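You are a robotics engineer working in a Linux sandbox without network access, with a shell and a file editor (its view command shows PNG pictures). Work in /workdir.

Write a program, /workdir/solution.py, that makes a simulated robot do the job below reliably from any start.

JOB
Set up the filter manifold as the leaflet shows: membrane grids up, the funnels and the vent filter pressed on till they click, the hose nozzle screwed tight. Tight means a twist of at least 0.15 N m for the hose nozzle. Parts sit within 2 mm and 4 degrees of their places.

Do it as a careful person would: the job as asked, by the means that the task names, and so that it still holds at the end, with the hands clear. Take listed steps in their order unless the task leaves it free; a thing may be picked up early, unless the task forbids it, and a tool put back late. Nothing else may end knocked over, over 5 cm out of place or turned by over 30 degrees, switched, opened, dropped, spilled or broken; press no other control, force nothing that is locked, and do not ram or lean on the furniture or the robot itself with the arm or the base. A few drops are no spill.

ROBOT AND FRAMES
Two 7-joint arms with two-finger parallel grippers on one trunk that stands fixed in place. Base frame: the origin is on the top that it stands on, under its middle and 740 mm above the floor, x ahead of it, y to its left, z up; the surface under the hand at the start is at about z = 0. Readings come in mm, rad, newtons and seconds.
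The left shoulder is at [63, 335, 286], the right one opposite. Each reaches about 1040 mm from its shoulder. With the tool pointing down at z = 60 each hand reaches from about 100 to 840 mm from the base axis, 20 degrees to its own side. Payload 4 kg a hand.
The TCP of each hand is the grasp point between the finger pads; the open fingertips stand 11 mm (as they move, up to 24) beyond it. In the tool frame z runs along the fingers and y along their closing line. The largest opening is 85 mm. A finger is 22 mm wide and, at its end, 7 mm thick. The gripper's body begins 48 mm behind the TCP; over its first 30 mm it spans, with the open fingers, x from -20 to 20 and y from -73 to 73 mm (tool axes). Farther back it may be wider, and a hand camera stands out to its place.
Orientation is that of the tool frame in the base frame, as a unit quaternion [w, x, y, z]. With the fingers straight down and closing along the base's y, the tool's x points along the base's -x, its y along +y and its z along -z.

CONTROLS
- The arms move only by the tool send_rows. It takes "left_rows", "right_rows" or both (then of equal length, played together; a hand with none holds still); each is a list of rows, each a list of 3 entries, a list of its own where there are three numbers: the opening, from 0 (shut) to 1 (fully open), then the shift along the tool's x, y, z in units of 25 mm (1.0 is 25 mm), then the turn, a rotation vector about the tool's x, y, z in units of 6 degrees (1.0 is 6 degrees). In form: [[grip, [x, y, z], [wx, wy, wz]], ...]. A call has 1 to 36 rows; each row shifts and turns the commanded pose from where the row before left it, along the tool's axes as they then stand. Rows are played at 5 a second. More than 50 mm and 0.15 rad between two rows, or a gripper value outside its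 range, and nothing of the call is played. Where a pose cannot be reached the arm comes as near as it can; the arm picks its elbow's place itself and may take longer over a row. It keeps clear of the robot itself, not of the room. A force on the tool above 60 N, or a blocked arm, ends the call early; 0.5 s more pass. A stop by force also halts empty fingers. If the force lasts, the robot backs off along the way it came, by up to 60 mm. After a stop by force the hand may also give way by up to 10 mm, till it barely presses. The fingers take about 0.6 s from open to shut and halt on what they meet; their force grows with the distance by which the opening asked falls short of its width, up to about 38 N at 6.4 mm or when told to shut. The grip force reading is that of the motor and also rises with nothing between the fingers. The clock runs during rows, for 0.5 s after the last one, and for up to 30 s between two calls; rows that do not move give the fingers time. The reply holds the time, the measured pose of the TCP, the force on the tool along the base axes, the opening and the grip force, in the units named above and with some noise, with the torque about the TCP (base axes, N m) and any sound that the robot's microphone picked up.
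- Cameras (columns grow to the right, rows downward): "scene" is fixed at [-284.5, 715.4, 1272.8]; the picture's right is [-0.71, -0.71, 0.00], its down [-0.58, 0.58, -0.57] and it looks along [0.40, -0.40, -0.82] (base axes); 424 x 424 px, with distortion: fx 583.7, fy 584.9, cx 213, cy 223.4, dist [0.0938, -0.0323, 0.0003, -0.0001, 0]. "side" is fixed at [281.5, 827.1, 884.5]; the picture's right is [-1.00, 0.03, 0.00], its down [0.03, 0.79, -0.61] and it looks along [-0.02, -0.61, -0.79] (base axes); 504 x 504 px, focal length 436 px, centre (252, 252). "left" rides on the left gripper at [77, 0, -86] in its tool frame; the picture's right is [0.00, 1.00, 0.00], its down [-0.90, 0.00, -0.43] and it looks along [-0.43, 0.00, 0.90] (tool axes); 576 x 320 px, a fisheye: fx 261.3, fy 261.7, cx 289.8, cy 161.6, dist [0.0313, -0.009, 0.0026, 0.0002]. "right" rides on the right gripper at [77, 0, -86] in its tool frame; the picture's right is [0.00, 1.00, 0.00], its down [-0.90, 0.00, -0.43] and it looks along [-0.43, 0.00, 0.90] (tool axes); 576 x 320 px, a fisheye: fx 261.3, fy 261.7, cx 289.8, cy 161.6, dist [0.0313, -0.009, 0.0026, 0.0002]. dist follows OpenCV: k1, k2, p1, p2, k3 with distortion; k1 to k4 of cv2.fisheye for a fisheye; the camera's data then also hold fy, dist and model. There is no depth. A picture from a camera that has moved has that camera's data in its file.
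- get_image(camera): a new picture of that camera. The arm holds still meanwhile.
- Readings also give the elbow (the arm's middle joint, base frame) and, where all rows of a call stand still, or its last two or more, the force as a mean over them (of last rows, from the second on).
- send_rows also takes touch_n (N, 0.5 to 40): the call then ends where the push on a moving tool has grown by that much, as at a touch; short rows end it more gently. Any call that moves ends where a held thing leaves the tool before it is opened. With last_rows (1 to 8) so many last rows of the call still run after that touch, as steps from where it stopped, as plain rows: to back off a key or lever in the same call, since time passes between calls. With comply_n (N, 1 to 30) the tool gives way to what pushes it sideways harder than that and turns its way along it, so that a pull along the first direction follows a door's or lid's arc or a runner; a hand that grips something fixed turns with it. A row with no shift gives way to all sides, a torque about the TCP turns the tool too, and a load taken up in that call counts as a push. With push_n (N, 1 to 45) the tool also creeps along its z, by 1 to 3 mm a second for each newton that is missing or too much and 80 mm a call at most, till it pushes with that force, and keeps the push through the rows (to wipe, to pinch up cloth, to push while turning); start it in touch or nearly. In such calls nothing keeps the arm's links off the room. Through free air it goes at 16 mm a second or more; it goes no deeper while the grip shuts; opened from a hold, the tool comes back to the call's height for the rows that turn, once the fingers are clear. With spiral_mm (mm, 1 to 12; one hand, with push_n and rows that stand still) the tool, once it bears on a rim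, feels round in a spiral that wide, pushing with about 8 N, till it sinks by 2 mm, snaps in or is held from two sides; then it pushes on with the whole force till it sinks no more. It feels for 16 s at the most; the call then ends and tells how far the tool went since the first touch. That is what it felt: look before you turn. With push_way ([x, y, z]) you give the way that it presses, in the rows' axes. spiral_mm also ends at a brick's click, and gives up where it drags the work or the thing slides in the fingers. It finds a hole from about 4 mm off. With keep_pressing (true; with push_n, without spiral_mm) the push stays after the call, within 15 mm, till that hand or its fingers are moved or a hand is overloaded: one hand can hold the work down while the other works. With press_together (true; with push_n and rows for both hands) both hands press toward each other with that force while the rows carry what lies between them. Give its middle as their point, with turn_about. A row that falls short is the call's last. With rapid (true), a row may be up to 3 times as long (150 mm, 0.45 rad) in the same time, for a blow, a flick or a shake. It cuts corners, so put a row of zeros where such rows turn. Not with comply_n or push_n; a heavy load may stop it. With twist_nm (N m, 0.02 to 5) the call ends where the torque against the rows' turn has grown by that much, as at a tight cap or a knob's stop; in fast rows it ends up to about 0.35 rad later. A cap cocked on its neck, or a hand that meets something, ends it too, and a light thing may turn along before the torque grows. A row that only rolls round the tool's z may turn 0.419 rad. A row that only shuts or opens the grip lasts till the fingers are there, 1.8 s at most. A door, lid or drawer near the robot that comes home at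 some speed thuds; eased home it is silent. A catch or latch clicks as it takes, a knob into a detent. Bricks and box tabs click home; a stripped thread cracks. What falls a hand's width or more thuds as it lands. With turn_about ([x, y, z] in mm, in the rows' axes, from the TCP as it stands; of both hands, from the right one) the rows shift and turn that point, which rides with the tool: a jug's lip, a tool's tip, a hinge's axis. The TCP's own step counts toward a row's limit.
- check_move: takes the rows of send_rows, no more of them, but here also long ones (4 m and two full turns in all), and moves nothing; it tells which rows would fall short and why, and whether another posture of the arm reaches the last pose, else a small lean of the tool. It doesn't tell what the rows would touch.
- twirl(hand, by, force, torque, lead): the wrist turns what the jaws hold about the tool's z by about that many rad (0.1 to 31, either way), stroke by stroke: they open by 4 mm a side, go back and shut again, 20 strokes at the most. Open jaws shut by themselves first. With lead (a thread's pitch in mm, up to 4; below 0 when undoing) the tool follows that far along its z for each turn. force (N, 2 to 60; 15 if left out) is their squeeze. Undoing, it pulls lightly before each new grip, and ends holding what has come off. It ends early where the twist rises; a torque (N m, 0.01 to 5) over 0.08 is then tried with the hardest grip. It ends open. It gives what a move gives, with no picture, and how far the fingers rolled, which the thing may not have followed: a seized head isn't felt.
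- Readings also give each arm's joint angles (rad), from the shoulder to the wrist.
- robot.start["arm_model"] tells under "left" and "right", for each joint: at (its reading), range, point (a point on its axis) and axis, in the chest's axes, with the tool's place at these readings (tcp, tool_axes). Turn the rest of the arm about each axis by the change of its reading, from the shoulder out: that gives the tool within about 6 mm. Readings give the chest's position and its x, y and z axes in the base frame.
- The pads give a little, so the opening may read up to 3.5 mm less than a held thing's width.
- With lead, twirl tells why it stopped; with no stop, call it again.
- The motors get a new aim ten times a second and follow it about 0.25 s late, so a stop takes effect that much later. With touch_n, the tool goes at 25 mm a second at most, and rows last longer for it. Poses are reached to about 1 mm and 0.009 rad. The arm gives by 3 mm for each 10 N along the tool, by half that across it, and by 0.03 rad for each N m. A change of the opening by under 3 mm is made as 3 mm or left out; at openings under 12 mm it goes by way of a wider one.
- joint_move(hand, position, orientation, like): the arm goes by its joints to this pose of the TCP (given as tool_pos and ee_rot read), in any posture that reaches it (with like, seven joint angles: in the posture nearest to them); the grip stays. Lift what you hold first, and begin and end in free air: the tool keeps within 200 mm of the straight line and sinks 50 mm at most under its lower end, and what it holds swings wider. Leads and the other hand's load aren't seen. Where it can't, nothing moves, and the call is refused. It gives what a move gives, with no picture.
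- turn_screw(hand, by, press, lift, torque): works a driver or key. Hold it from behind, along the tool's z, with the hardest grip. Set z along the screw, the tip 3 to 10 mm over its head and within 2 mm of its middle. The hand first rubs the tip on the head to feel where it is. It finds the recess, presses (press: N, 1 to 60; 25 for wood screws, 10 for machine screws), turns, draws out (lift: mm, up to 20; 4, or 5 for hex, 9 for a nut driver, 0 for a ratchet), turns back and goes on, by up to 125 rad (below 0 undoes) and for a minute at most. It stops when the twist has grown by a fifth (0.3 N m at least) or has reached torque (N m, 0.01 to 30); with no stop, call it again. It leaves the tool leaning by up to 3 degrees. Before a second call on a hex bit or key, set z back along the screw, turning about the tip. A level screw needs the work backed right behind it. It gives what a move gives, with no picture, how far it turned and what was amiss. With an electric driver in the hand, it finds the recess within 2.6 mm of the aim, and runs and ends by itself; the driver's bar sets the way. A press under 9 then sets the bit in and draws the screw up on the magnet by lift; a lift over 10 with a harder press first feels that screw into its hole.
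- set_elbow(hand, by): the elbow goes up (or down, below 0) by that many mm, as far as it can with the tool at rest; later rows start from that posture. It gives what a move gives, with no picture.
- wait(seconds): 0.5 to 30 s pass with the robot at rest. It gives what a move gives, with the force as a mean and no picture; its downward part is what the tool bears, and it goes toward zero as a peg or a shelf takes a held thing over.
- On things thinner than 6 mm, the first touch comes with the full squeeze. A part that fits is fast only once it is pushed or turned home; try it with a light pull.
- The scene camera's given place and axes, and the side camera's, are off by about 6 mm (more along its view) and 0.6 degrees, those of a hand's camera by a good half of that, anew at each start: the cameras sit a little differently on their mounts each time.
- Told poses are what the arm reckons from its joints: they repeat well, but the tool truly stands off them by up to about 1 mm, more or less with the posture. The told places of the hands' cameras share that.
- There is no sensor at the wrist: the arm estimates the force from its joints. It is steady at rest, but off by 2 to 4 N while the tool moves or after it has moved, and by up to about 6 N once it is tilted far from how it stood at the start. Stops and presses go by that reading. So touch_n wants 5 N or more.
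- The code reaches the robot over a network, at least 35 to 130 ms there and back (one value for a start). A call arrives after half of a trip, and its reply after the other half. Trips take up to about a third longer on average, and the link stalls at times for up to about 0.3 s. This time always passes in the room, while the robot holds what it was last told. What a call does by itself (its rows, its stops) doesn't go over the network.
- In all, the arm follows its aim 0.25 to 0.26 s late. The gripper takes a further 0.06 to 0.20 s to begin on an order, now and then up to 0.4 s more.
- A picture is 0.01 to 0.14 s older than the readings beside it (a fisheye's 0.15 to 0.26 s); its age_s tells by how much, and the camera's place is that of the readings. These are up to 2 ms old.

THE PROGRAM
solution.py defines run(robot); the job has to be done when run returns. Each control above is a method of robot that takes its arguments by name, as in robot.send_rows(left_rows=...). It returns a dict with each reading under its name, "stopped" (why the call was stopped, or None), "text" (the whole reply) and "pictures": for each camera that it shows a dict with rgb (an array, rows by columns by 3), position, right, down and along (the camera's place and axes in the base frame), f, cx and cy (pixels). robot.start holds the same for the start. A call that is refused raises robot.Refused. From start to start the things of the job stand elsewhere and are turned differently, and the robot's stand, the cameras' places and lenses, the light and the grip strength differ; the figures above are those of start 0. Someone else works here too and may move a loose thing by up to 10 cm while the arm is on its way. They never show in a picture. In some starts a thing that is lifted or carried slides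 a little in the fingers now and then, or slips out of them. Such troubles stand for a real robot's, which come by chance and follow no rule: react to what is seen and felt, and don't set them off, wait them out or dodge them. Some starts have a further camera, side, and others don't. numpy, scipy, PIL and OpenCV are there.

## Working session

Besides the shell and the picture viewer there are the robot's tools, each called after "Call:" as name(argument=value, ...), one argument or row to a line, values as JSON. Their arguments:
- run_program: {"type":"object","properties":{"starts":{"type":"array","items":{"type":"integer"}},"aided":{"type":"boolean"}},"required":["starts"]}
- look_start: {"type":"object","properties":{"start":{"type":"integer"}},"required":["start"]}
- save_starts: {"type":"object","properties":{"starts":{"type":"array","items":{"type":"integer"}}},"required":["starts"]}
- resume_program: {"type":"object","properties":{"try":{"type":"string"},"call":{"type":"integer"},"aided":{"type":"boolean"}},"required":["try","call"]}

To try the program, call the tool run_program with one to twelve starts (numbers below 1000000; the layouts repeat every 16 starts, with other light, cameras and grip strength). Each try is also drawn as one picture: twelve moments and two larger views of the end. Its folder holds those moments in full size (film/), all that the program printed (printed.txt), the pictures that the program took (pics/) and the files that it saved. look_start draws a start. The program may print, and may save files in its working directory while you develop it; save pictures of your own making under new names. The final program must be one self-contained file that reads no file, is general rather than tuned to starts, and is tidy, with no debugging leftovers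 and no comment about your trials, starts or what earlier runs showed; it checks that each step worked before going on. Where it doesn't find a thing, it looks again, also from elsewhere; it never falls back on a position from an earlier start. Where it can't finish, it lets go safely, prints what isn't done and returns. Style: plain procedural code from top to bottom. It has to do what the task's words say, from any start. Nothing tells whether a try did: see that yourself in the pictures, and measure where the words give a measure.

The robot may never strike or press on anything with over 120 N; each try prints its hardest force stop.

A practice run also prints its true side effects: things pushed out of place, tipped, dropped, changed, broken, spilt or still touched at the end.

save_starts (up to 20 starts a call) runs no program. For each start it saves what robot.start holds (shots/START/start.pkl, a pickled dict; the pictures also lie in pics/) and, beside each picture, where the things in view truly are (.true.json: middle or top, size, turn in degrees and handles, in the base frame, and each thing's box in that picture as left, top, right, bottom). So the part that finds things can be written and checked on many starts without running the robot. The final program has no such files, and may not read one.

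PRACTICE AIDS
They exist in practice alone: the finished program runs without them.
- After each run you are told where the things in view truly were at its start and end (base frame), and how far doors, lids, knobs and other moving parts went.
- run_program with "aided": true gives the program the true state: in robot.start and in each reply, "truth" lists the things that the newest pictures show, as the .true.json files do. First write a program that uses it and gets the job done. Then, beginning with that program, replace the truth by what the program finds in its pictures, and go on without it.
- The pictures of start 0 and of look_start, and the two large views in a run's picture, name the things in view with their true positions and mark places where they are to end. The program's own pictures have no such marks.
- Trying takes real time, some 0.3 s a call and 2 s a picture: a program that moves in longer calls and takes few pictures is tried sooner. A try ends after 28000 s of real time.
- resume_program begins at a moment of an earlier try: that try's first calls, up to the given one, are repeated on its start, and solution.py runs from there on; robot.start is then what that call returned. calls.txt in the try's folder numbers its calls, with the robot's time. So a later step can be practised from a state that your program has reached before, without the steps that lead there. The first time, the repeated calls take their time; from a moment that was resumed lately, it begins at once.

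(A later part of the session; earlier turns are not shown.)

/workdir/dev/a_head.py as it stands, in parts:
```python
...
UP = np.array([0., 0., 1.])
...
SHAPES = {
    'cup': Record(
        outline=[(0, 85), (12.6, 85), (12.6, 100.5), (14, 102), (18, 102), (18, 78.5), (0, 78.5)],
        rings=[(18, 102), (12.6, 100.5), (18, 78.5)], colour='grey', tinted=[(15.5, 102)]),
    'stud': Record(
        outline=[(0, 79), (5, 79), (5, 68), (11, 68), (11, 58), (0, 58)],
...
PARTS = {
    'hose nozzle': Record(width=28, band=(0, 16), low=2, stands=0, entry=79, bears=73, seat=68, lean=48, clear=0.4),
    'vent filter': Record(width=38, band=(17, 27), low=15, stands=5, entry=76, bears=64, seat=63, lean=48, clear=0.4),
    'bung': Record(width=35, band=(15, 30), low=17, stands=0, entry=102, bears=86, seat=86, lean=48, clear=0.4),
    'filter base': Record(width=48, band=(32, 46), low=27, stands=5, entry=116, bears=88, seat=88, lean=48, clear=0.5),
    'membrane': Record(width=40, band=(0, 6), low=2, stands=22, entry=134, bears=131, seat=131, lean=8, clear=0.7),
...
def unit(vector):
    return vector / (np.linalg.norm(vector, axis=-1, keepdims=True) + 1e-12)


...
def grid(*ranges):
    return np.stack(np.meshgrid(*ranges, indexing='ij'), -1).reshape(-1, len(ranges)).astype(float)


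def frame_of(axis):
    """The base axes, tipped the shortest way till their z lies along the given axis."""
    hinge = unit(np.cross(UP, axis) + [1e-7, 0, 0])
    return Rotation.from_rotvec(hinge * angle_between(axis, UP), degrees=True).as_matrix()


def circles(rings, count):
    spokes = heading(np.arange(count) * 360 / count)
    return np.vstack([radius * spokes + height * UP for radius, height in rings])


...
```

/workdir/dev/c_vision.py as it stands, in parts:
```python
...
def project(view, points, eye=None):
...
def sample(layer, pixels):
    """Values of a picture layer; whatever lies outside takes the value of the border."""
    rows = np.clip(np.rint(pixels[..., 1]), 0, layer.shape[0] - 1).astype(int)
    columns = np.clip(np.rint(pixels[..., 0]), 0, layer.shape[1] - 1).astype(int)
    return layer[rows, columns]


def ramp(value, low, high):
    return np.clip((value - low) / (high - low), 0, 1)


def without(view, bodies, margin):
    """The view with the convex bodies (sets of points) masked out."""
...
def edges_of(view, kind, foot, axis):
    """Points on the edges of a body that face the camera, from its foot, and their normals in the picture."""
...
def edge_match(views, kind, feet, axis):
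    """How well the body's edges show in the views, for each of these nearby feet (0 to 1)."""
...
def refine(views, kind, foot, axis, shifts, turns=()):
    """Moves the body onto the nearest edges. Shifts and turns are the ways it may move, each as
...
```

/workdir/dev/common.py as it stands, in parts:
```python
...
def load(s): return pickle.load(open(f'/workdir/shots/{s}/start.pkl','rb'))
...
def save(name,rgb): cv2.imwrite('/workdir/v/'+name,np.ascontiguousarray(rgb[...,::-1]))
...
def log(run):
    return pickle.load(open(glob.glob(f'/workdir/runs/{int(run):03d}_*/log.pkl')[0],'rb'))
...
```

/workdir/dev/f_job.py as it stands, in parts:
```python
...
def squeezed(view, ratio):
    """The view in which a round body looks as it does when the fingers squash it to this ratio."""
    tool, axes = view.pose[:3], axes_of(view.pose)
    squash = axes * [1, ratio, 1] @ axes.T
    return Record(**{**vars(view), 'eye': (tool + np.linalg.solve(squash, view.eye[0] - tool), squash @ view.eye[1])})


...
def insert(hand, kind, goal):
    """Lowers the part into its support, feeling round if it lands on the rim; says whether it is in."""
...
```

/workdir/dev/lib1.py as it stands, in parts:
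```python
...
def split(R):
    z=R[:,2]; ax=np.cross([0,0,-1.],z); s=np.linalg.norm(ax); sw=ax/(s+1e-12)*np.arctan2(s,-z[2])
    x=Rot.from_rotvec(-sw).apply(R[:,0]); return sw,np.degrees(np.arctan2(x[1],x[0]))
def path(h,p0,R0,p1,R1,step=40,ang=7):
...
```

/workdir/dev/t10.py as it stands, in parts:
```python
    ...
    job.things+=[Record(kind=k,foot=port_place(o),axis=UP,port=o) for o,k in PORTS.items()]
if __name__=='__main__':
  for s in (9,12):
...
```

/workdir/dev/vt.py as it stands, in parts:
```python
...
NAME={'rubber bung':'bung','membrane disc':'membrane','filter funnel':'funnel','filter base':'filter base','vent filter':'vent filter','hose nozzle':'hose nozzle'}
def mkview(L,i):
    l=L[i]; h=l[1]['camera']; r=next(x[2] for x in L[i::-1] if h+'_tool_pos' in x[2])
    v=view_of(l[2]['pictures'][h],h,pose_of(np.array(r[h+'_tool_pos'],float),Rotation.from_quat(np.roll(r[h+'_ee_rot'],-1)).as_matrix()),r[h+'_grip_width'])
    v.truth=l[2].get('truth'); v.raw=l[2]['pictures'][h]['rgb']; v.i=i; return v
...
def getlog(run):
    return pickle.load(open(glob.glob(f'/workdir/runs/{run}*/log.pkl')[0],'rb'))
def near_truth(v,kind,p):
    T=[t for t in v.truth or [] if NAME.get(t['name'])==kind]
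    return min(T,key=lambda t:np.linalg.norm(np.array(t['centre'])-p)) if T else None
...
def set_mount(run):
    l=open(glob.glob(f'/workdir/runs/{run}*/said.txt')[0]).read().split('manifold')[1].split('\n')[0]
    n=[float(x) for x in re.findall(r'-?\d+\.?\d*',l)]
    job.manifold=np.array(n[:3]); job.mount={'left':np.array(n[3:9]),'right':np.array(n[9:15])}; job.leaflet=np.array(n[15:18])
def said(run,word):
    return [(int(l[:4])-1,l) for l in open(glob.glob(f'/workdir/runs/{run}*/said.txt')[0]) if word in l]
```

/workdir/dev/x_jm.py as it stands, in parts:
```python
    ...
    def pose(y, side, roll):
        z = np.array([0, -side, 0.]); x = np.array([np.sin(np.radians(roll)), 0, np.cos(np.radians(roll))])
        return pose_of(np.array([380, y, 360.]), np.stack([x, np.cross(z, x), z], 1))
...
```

View /workdir/v/b.png

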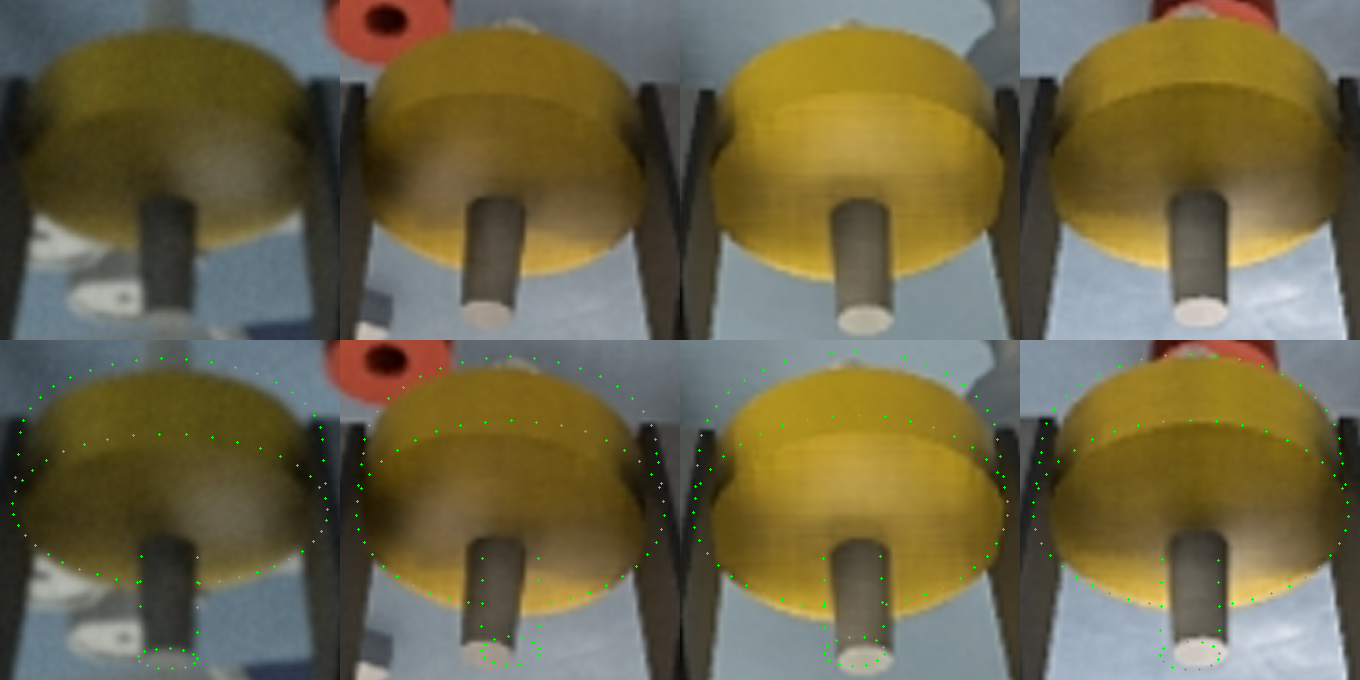

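View /workdir/v/a.png

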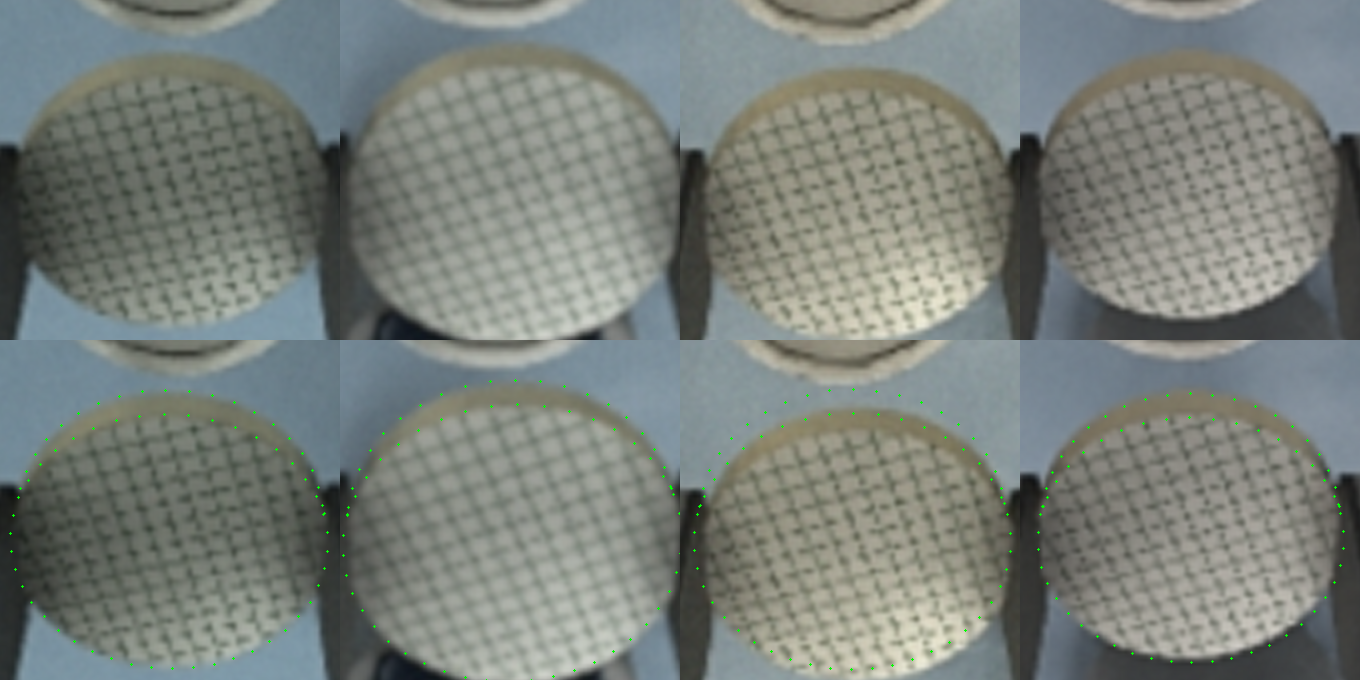

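```bash
cd /workdir/dev; cat > t15.py <<'E'
from vt import *
# collect in-hand and hover views with truth
D={}
for d in sorted(glob.glob('/workdir/runs/01[34]*')):
    run=d.split('/')[-1]; L=getlog(run); set_mount(run); cur=None
    for i,l in said(run,''):
        if l[5]!=' ': cur=l
        w=l.split()[1]
        if w in('hold','sight','seat'):
            kind=next(k for k in PARTS if k in cur)
            v=mkview(L,i); t=near_truth(v,kind,v.pose[:3]-(0 if w=='hold' else 70)*UP)
            if t is None or t['tilt']>2: continue
            H=max(z for r,z in SHAPES[kind].outline)
            f=np.array(t['centre'])-H/2*UP
            if w=='sight': f[2]=PARTS[kind].stands
            del v.cues, v.truth
            D.setdefault((kind,w),[]).append((dict(vars(v)),f,t['size']))
for k in D: D[k]=D[k][::max(1,len(D[k])//14)]
pickle.dump(D,open('/tmp/rings.pkl','wb'))
E
cat > t16.py <<'E'
from vt import *
D=pickle.load(open('/tmp/rings.pkl','rb'))
def ring_miss(v,kind,foot,axis):
    sh=SHAPES[kind]; p,n=edges_of(v,kind,foot,axis); loc=p@frame_of(axis); out=[]
    px=project(v,foot+p); free=sample(v.free,px)
    steps=np.arange(-30,31)/10; lines=(px[:,None]+n[:,None]*steps[:,None]).astype(np.float32)
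    val=cv2.remap(v.rgb,lines[...,0],lines[...,1],cv2.INTER_CUBIC); c=np.linalg.norm(val[:,10:]-val[:,:-10],axis=2); b=c.argmax(1); miss=steps[5:-5][b]; ok=free&(c.max(1)>.06)&(abs(miss)<2.4)
    dr=((project(v,foot+p+.01*unit(loc*[1,1,0])@frame_of(axis).T)-px)*n).sum(1)/.01; dz=((project(v,foot+p+.01*axis)-px)*n).sum(1)/.01
    for r,z in sh.rings:
        m=ok&(abs(np.hypot(loc[:,0],loc[:,1])-r)<.01)&(abs(loc[:,2]-z)<.01); out.append(np.stack([dr[m],dz[m],miss[m]],1))
    return out
if __name__=='__main__':
  for (kind,w),items in sorted(D.items()):
    R=[];dz=[];sc=[]
    for v,f,size in items:
        v=Record(**v)
        if kind=='bung' and w=='hold': v=squeezed(v,(v.width+.7)/35)
        feet=f+grid(np.arange(-3,3.1,.5),np.arange(-3,3.1,.5),[0]); s=edge_match([v],kind,feet,UP); f0=feet[s.argmax()]
        f1,a1,sh=refine([v],kind,f0,UP,np.diag([3,3,.01]),np.diag([1,1,0])[:2]); R.append(ring_miss(v,kind,f1,a1))
        f2,a2,sh=refine([v],kind,f1,a1,np.vstack([np.diag([1,1,0])[:2],10*unit(f-v.eye[0])]),np.diag([1,1,0])[:2]); dz.append(f2[2]-f[2]); sc.append(s.max())
    print(kind,w,len(items),size,'score %.2f dz %.1f sd %.1f'%(np.mean(sc),np.mean(dz),np.std(dz)))
    for j,ring in enumerate(SHAPES[kind].rings):
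        A=np.vstack([r[j] for r in R])
        if len(A)>20:
            x=least_squares(lambda x:A[:,:2]@x-A[:,2],[0,0],loss='soft_l1',f_scale=.3).x; print('    ',ring,len(A)//len(items),x,'r only %.2f'%np.median((A[:,2]/A[:,0])[abs(A[:,0])>.6]))
E
export OMP_NUM_THREADS=1 OPENBLAS_NUM_THREADS=1; python3 t15.py && python3 t16.py
```

```text
bung hold 15 [35.0, 33.0, 30.0] score 0.75 dz -0.8 sd 0.6
     (17.4, 30) 21 [ 0.01 -0.1 ] r only 0.00
     (5.1, 29.4) 14 [ 0.29 -0.22] r only 0.42
     (17.3, 15.2) 9 [0.04 0.38] r only -0.17
     (11.3, 0) 12 [0.1  0.68] r only -0.27
bung seat 15 [35.0, 33.0, 30.0] score 0.84 dz 0.1 sd 0.5
     (17.4, 30) 37 [0.04 0.09] r only 0.06
     (5.1, 29.4) 16 [ 0.1  -0.39] r only 0.13
     (17.3, 15.2) 16 [0.17 0.26] r only 0.07
     (11.3, 0) 3 [-0.89 -1.38] r only -0.32
bung sight 16 [35.0, 33.0, 30.0] score 0.87 dz -0.5 sd 0.6
     (17.4, 30) 38 [ 0.02 -0.01] r only 0.00
     (5.1, 29.4) 16 [ 0.12 -0.57] r only 0.07
     (17.3, 15.2) 15 [-0.03  0.23] r only -0.07
     (11.3, 0) 6 [0.05 0.89] r only -0.34
filter base hold 18 [48.0, 48.0, 46.0] score 0.72 dz -0.2 sd 0.5
     (23.8, 46) 28 [-0.2   0.03] r only -0.19
     (21, 45.8) 33 [-0.26 -0.35] r only -0.19
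     (23.9, 32) 15 [0.06 0.18] r only -0.05
     (3.2, 43.4) 13 [ 0.09 -0.03] r only 0.09
filter base seat 15 [48.0, 48.0, 46.0] score 0.83 dz -0.3 sd 0.4
     (23.8, 46) 48 [0. 0.] r only 0.00
     (21, 45.8) 38 [-0.11 -0.37] r only -0.13
     (23.9, 32) 20 [-0.03  0.2 ] r only -0.07
     (3.2, 43.4) 13 [0.01 0.22] r only 0.00
filter base sight 15 [48.0, 48.0, 46.0] score 0.80 dz -0.3 sd 0.4
     (23.8, 46) 46 [-0.03  0.05] r only 0.00
     (21, 45.8) 35 [ 0.01 -0.41] r only -0.06
     (23.9, 32) 18 [-0.05  0.14] r only -0.07
     (3.2, 43.4) 13 [0.02 0.16] r only 0.00
funnel hold 23 [57.0, 57.0, 68.0] score 0.58 dz 0.2 sd 0.3
     (28.5, 68) 31 [-0.02  0.04] r only 0.00
     (26.6, 68) 24 [0.28 0.39] r only 0.13
     (27.1, 0) 21 [ 0.13 -0.4 ] r only 0.25
     (27.2, 10) 42 [0.28 0.84] r only 0.18
     (17.8, 10.3) 23 [ 0.06 -0.15] r only 0.06
funnel seat 23 [57.0, 57.0, 68.0] score 0.58 dz 0.1 sd 0.5
     (28.5, 68) 44 [-0.09 -0.34] r only -0.06
     (26.6, 68) 39 [-0.02  0.25] r only 0.06
     (27.1, 0) 19 [-0.38 -2.2 ] r only 0.08
     (27.2, 10) 39 [0.34 0.51] r only 0.35
     (17.8, 10.3) 31 [ 0.02 -0.19] r only 0.00
funnel sight 23 [57.0, 57.0, 68.0] score 0.69 dz 0.2 sd 0.3
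     (28.5, 68) 37 [-0.05 -0.26] r only -0.05
     (26.6, 68) 40 [0.06 0.06] r only 0.06
     (27.1, 0) 19 [-1.01 -3.02] r only -0.57
     (27.2, 10) 37 [0.36 0.61] r only 0.31
     (17.8, 10.3) 35 [ 0.03 -0.15] r only 0.00
hose nozzle hold 9 [28.0, 28.0, 42.0] score 0.72 dz -0.4 sd 0.3
     (14, 16) 12 [-0.07 -0.09] r only -0.06
     (14, 0) 11 [-0.01  0.03] r only 0.00
     (5.2, 42) 12 [-0.19 -0.19] r only -0.22
     (3.3, 42) 12 [-0.06  0.05] r only -0.05
hose nozzle seat 9 [28.0, 28.0, 42.0] score 0.70 dz -0.4 sd 0.7
     (14, 16) 28 [-0.01 -0.07] r only 0.00
     (14, 0) 13 [-0.15 -0.81] r only 0.00
     (5.2, 42) 3 [-0.19 -0.35] r only -0.22
     (3.3, 42) 12 [-0.09  0.01] r only -0.08
hose nozzle sight 10 [28.0, 28.0, 42.0] score 0.79 dz -0.5 sd 0.3
     (14, 16) 28 [-0.01 -0.22] r only 0.00
     (14, 0) 13 [-0.19 -0.33] r only -0.07
     (5.2, 42) 4 [-0.31 -0.7 ] r only -0.12
     (3.3, 42) 12 [-0.1   0.11] r only -0.12
membrane hold 20 [40.0, 40.0, 6.0] score 0.66 dz -0.3 sd 0.5
     (20, 6) 27 [-0.03 -0.14] r only -0.05
     (20, 0) 15 [-0.03  0.11] r only -0.05
membrane seat 25 [40.0, 40.0, 6.0] score 0.86 dz 0.6 sd 1.6
     (20, 6) 37 [0.26 0.18] r only 0.21
     (20, 0) 16 [-0.11  1.52] r only -0.35
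membrane sight 16 [40.0, 40.0, 6.0] score 0.96 dz 0.5 sd 0.5
     (20, 6) 42 [ 0.19 -0.26] r only 0.14
     (20, 0) 15 [-0.01  3.24] r only -0.35
vent filter hold 10 [38.0, 38.0, 45.0] score 0.65 dz -1.3 sd 0.5
     (19, 27) 20 [-0.09  0.  ] r only -0.09
     (19, 17) 14 [-0.49 -0.45] r only -0.12
     (3.3, 45) 11 [-0.25 -0.64] r only -0.33
vent filter seat 10 [38.0, 38.0, 45.0] score 0.83 dz -0.2 sd 0.5
     (19, 27) 40 [0.04 0.11] r only 0.00
     (19, 17) 19 [-0.08 -0.14] r only 0.00
     (3.3, 45) 12 [-0.08 -0.61] r only -0.06
vent filter sight 10 [38.0, 38.0, 45.0] score 0.82 dz 0.1 sd 0.3
     (19, 27) 40 [0.09 0.14] r only 0.08
     (19, 17) 18 [-0.1  -0.24] r only 0.00
     (3.3, 45) 12 [-0.09 -0.45] r only -0.11
```

```bash
cd /workdir/dev; cat > t17.py <<'E'
from vt import *
D=pickle.load(open('/tmp/rings.pkl','rb'))
for kind in PARTS:
    for extra in (None,0,.7,1.4):
        sc=[];dz=[]
        for v,f,size in D[kind,'hold']:
            v=Record(**v); w=v.width
            if extra is not None: v=squeezed(v,min(1,(v.width+extra)/PARTS[kind].width))
            feet=f+grid(np.arange(-3,3.1,.5),np.arange(-3,3.1,.5),[0]); s=edge_match([v],kind,feet,UP); f0=feet[s.argmax()]
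            f2,a2,sh=refine([v],kind,f0,UP,np.vstack([np.diag([2,2,0])[:2],10*unit(f-v.eye[0])]),np.diag([1,1,0])[:2]); dz.append(f2[2]-f[2]); sc.append([s.max(),edge_match([v],kind,f2[None],a2)[0],sh])
        print(kind,extra,np.mean(sc,0),'dz %.1f sd %.1f'%(np.mean(dz),np.std(dz)))
    print([v['width'] for v,_,_ in D[kind,'hold']])
E
python3 t17.py
```

```text
hose nozzle None [0.72 0.71 0.84] dz -0.5 sd 0.4
hose nozzle 0 [0.71 0.71 0.84] dz -0.3 sd 0.5
hose nozzle 0.7 [0.72 0.71 0.84] dz -0.5 sd 0.4
hose nozzle 1.4 [0.72 0.71 0.84] dz -0.5 sd 0.4
[28.0, 27.6, 27.9, 27.6, 28.1, 27.6, 28.0, 27.2, 27.6]
vent filter None [0.65 0.66 0.87] dz -1.4 sd 0.5
vent filter 0 [0.66 0.66 0.85] dz -0.5 sd 0.6
vent filter 0.7 [0.65 0.66 0.87] dz -0.9 sd 0.5
vent filter 1.4 [0.65 0.66 0.87] dz -1.1 sd 0.5
[37.2, 37.2, 36.0, 35.4, 35.7, 36.0, 35.9, 35.6, 35.5, 36.0]
bung None [0.58 0.62 0.59] dz -2.2 sd 0.9
bung 0 [0.74 0.75 0.8 ] dz -0.2 sd 0.8
bung 0.7 [0.75 0.75 0.83] dz -0.8 sd 0.6
bung 1.4 [0.74 0.75 0.85] dz -1.3 sd 0.6
[26.3, 27.2, 26.9, 27.2, 26.5, 27.6, 27.5, 26.4, 26.5, 26.7, 28.5, 26.5, 27.5, 27.5, 26.7]
filter base None [0.72 0.73 0.8 ] dz -0.4 sd 0.6
filter base 0 [0.72 0.73 0.81] dz -0.3 sd 0.6
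filter base 0.7 [0.72 0.73 0.8 ] dz -0.4 sd 0.6
filter base 1.4 [0.72 0.73 0.8 ] dz -0.4 sd 0.6
[47.3, 47.3, 47.3, 47.5, 46.8, 48.0, 47.3, 47.3, 47.7, 47.6, 47.6, 47.6, 47.7, 47.6, 47.6, 47.7, 48.0, 48.0]
membrane None [0.66 0.65 0.9 ] dz -0.4 sd 0.7
membrane 0 [0.66 0.64 0.9 ] dz -0.3 sd 0.7
membrane 0.7 [0.66 0.65 0.9 ] dz -0.4 sd 0.7
membrane 1.4 [0.66 0.65 0.9 ] dz -0.4 sd 0.7
[39.5, 40.0, 40.0, 39.1, 39.4, 39.9, 39.9, 39.9, 39.3, 40.0, 39.5, 40.0, 40.0, 40.0, 40.0, 40.0, 40.0, 40.0, 40.0, 40.0]
funnel None [0.58 0.58 0.73] dz 0.2 sd 0.4
funnel 0 [0.56 0.57 0.7 ] dz 0.7 sd 0.4
funnel 0.7 [0.57 0.57 0.71] dz 0.5 sd 0.4
funnel 1.4 [0.57 0.58 0.72] dz 0.3 sd 0.4
[55.2, 55.9, 55.7, 54.4, 54.7, 56.4, 55.2, 56.4, 56.3, 56.0, 54.8, 54.9, 56.4, 56.1, 54.2, 55.5, 56.4, 54.5, 55.6, 56.3, 56.0, 56.0, 54.5]
```

```bash
cd /workdir/dev; python3 - <<'E'
from vt import *
S={}
for d in sorted(glob.glob('/workdir/runs/01[34]*/log.pkl')):
    L=pickle.load(open(d,'rb')); P={}
    for l in L:
        for t in l[2].get('truth') or []:
            S.setdefault(t['name'],set()).add(tuple(t['size']))
            if 'box' in t['name'] or t['name'] not in NAME and t['name'] not in('steel manifold','leaflet','drying block','membrane rest','vent block'): P[t['name']]=t['centre']
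    print(d.split('/')[-2],P)
for k,v in S.items(): print(k,list(v)[:4])
print(np.degrees(L[0][2]['arm_model']['left']['range']).round())
E
python3 - <<'E'
import sys; sys.path.insert(0,'/workdir/dev')
from vt import *
from PIL import Image
ims=[]
L=getlog('014_start36'); set_mount('014_start36')
idx=[i for i,l in enumerate(L) if l[0]=='get_image' and 55<i<245]
print(idx)
for i in idx[1:7]+[232,236]:
    if L[i][0]=='get_image': ims.append(L[i][2]['pictures'][L[i][1]['camera']]['rgb'])
while len(ims)%3: ims.append(0*ims[0])
Image.fromarray(np.vstack([np.hstack(ims[j:j+3]) for j in range(0,len(ims),3)])).save('/workdir/v/a.png')
E
```

```text
013_start32 {}
013_start41 {}
014_start33 {}
014_start34 {'membrane carton': [655.0, -320.0, 35.0]}
014_start35 {}
014_start36 {}
014_start37 {}
014_start38 {}
014_start39 {}
014_start40 {}
steel manifold [(416.0, 100.0, 102.0)]
rubber bung [(35.0, 33.0, 30.0)]
filter base [(48.0, 48.0, 46.0)]
membrane disc [(40.0, 40.0, 6.0)]
filter funnel [(57.0, 57.0, 68.0)]
vent filter [(38.0, 38.0, 45.0)]
hose nozzle [(28.0, 28.0, 42.0)]
leaflet [(420.0, 193.0, 265.0)]
drying block [(185.0, 50.0, 26.0)]
vent block [(50.0, 50.0, 17.0)]
membrane rest [(185.0, 50.0, 22.0)]
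membrane carton [(150.0, 80.0, 70.0)]
[[-175.  175.]
 [-126.  126.]
 [-175.  175.]
 [   2.  145.]
 [-175.  175.]
 [-117.  117.]
 [-175.  175.]]
[66, 69, 72, 75, 81, 86, 92, 100, 106, 109, 117, 124, 127, 134, 141, 147, 154, 164, 170, 181, 187, 190, 198, 209, 212, 220, 226, 232, 236, 239, 242]
```

View /workdir/v/a.png

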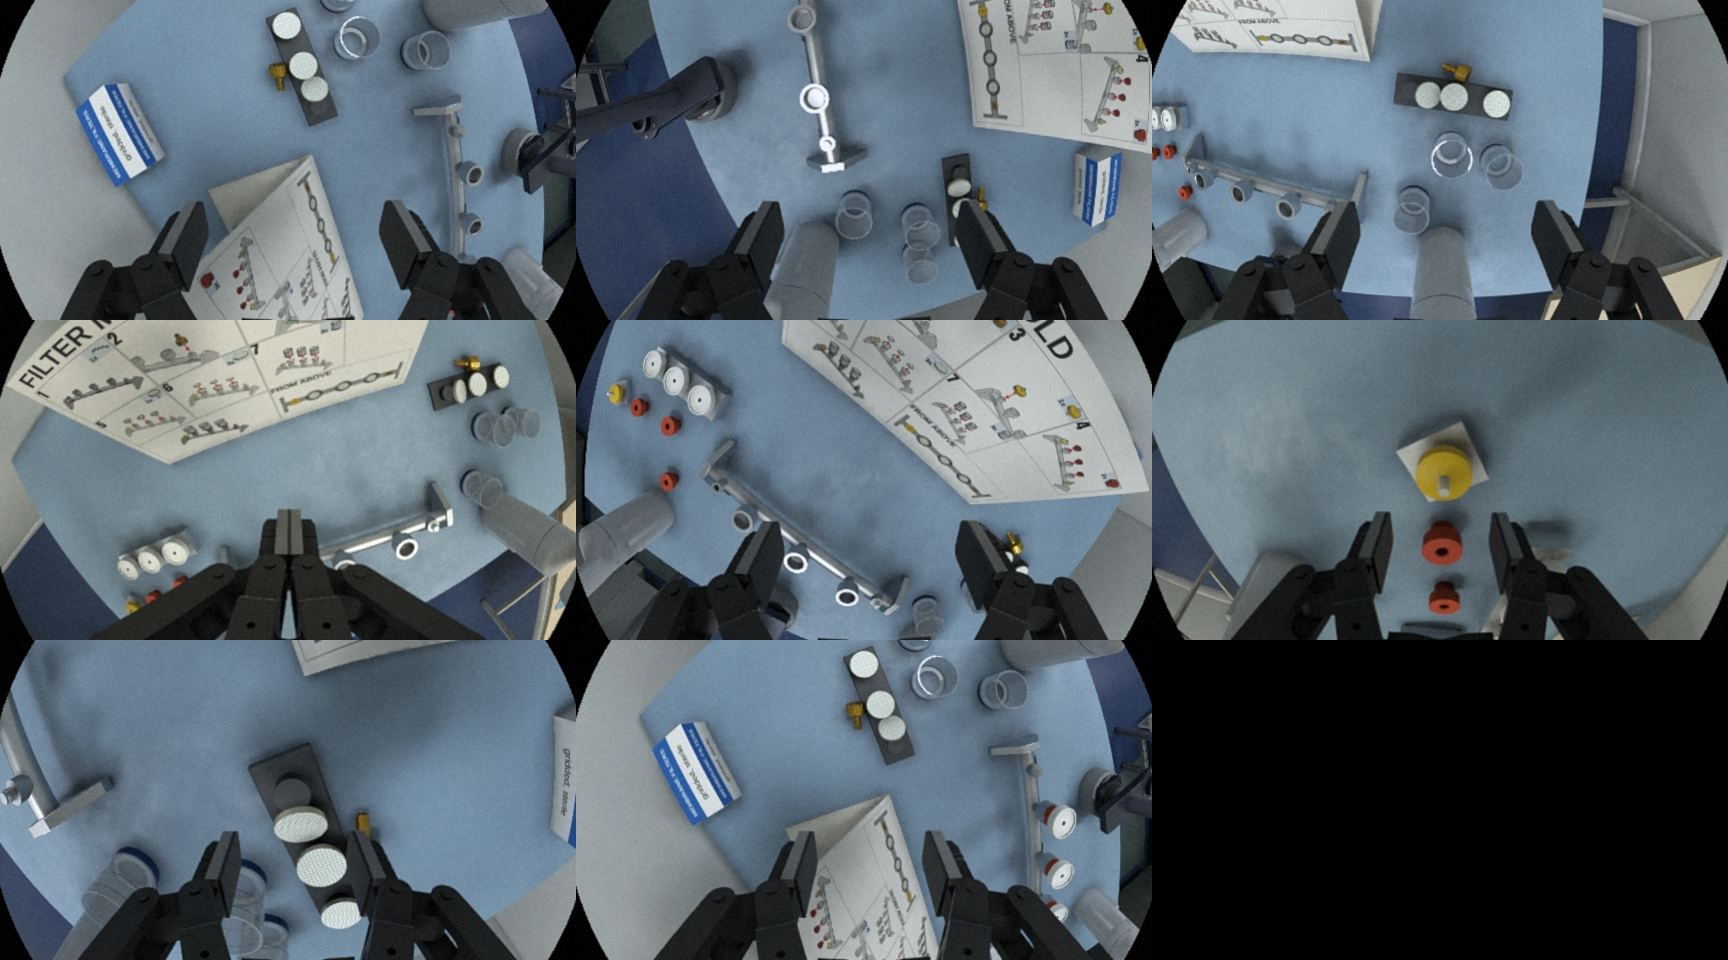

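```bash
cd /workdir/dev; python3 - <<'E'
from vt import *
from PIL import Image
L=getlog('014_start38'); set_mount('014_start38')
ims=[]
for i,l in said('014_start38','sight membrane')[1:4]:
    v=mkview(L,i); t=[t for t in v.truth if t['name']=='membrane rest'][0]
    R=Rotation.from_euler('z',t['yaw'],degrees=True).as_matrix(); c=np.array([*t['centre'][:2],0])
    z=4; im=np.ascontiguousarray(cv2.resize((255*(v.raw/255)**.5).astype(np.uint8),None,fx=z,fy=z,interpolation=cv2.INTER_CUBIC))
    def dots(P,col):
        for q in (project(v,c+P@R.T)+.5)*z-.5: cv2.circle(im,tuple(int(x) for x in np.rint(q)),1,col,-1)
    for h,col in((0,(255,0,0)),(10,(0,255,0))):
        dots(grid(np.arange(-92.5,93,5),[-25,25],[h]),col); dots(grid([-92.5,92.5],np.arange(-25,26,5),[h]),col)
    for o in(-65,0,65): dots(circles([(13,22)],24)+[o,0,0],(255,255,0))
    cc=np.rint(project(v,c)*z).astype(int); im=np.pad(im,((600,600),(600,600),(0,0))); ims.append(im[cc[1]+200:cc[1]+1000,cc[0]+320:cc[0]+880])
Image.fromarray(np.hstack(ims)).save('/workdir/v/a.png')
E
```

```text
(no output)
```

View /workdir/v/a.png

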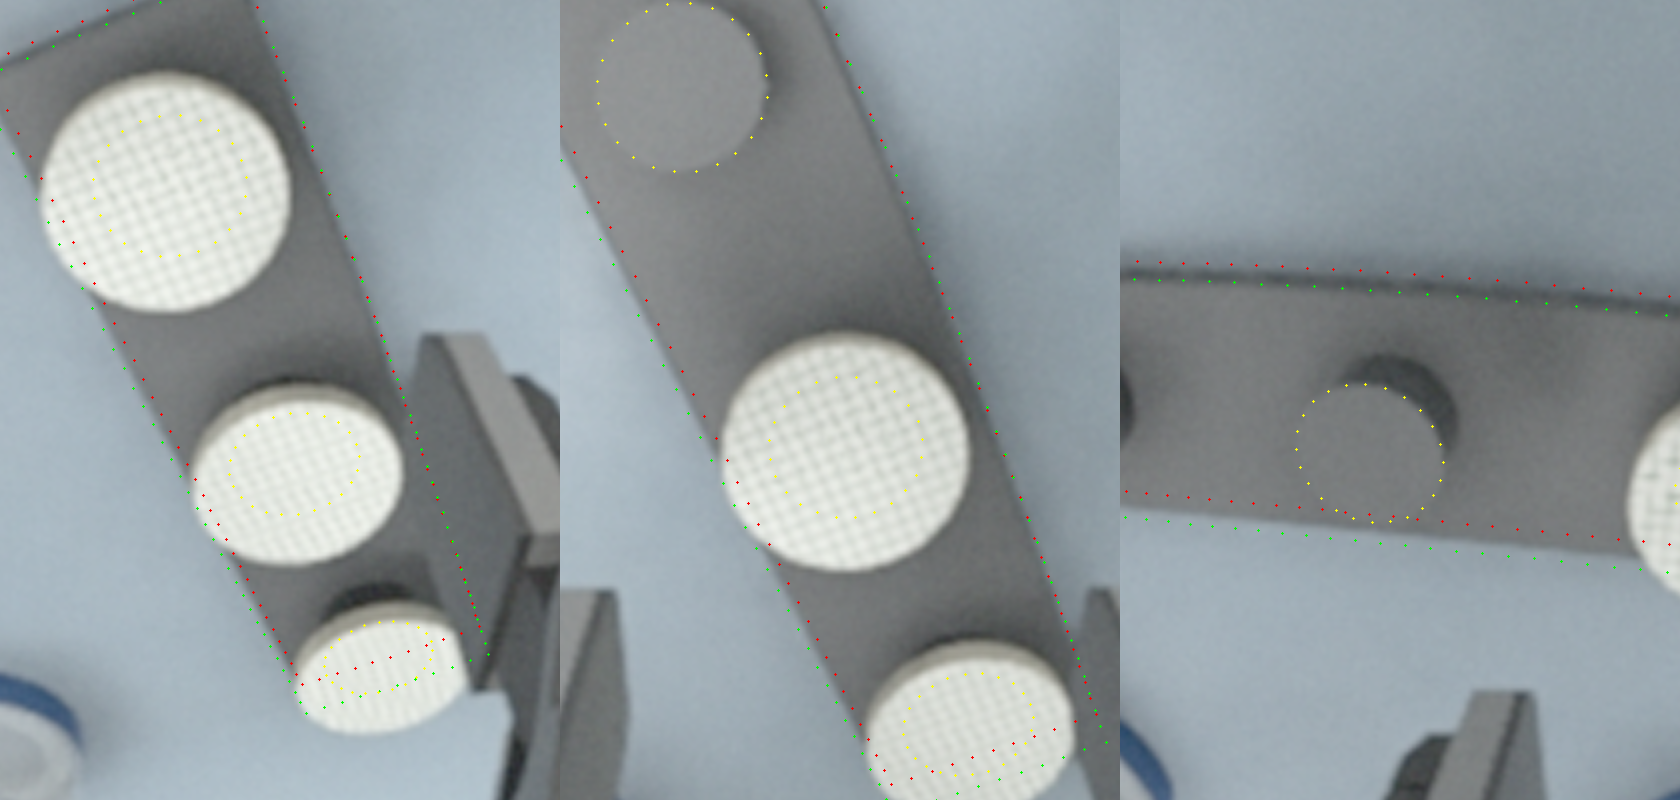

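```bash
cd /workdir/dev; cat > t18.py <<'E'
from vt import *
def grid_strength(view, face, axis):
    spots = grid(np.arange(-16, 16, 0.5), np.arange(-16, 16, 0.5), [0])
    pixels = project(view, face + spots @ frame_of(axis).T).reshape(64, 64, 2).astype(np.float32)
    weights = sample(view.free, pixels) * ramp(np.linalg.norm(spots, axis=1), 17, 12).reshape(64, 64)
    shade = cv2.remap(view.rgb.mean(2), pixels[..., 0], pixels[..., 1], cv2.INTER_CUBIC)
    shade = shade - cv2.GaussianBlur(shade, (0, 0), 3)
    power = np.abs(np.fft.fft2(shade * weights, (128, 128)))
    waves = np.fft.fftfreq(128, 0.5); waves = np.hypot(waves[:, None], waves)
    ring = (waves > 1/3.7) & (waves < 1/2.7)
    return power[ring].max()/np.median(power[ring]), 1/waves[ring][power[ring].argmax()], weights.mean()
R={}
for d in sorted(glob.glob('/workdir/runs/01[34]*')):
    run=d.split('/')[-1]; L=getlog(run); set_mount(run); cur=None
    for i,l in said(run,''):
        if l[5]!=' ': cur=l
        w=l.split()[1]
        if w in('hold','sight','seat') and ('membrane' in cur or 'filter base' in cur or ('funnel' in cur and w=='hold')):
            kind='filter base' if 'filter base' in cur else 'membrane'
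            v=mkview(L,i); t=near_truth(v,kind,v.pose[:3]-(0 if w=='hold' else 70)*UP)
            if t is None or t['tilt']>6 or np.linalg.norm(t['centre'][:2]-v.pose[:2])>70: continue
            f=np.array(t['centre'])+(3 if kind=='membrane' else 26)*UP
            if 'funnel' in cur:
                tf=near_truth(v,'funnel',v.pose[:3]); rings=circles([(r+1,h) for r,h in SHAPES['funnel'].outline],24).reshape(-1,24,3)+tf['centre']-34*UP
                v=without(v,[np.vstack(p) for p in zip(rings,rings[1:])],1); w='under'
            R.setdefault((kind,w),[]).append(grid_strength(v,f,UP))
    for i in [i for i,l in enumerate(L) if l[0]=='get_image'][:6]:
        v=mkview(L,i)
        for t in v.truth:
            if 'disc' in t['name'] and np.linalg.norm(t['centre']-v.place)<420: R.setdefault(('membrane','far'),[]).append(grid_strength(v,np.array(t['centre'])+3*UP,UP))
for k,v in R.items(): v=np.array(v); print(k,len(v),np.percentile(v[:,0],[0,5,25,50,75,100]),np.percentile(v[:,1],[10,50,90]),np.percentile(v[:,2],[0,10,50]))
E
python3 t18.py
```

```text
('filter base', 'sight') 30 [2.98 3.13 3.4  3.62 3.82 4.28] [3.53 3.61 3.66] [0.65 0.65 0.65]
('filter base', 'hold') 36 [2.74 2.83 3.31 3.45 3.57 4.02] [3.47 3.53 3.62] [0.65 0.65 0.65]
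('filter base', 'seat') 30 [2.99 3.03 3.2  3.46 3.72 4.02] [3.55 3.62 3.66] [0.65 0.65 0.65]
('membrane', 'sight') 31 [18.32 20.74 28.89 35.31 43.71 63.67] [3.02 3.04 3.14] [0.65 0.65 0.65]
('membrane', 'hold') 42 [17.14 18.28 33.69 41.65 47.04 77.45] [3.02 3.04 3.11] [0.65 0.65 0.65]
('membrane', 'seat') 25 [17.78 21.88 28.58 32.38 40.02 51.34] [3.02 3.1  3.15] [0.65 0.65 0.65]
('membrane', 'far') 42 [ 3.91  4.39  5.74  8.88 14.57 34.61] [3.05 3.49 3.66] [0.65 0.65 0.65]
('membrane', 'under') 23 [10.46 11.32 24.   33.52 38.65 59.75] [3.02 3.04 3.13] [0.22 0.3  0.6 ]
```

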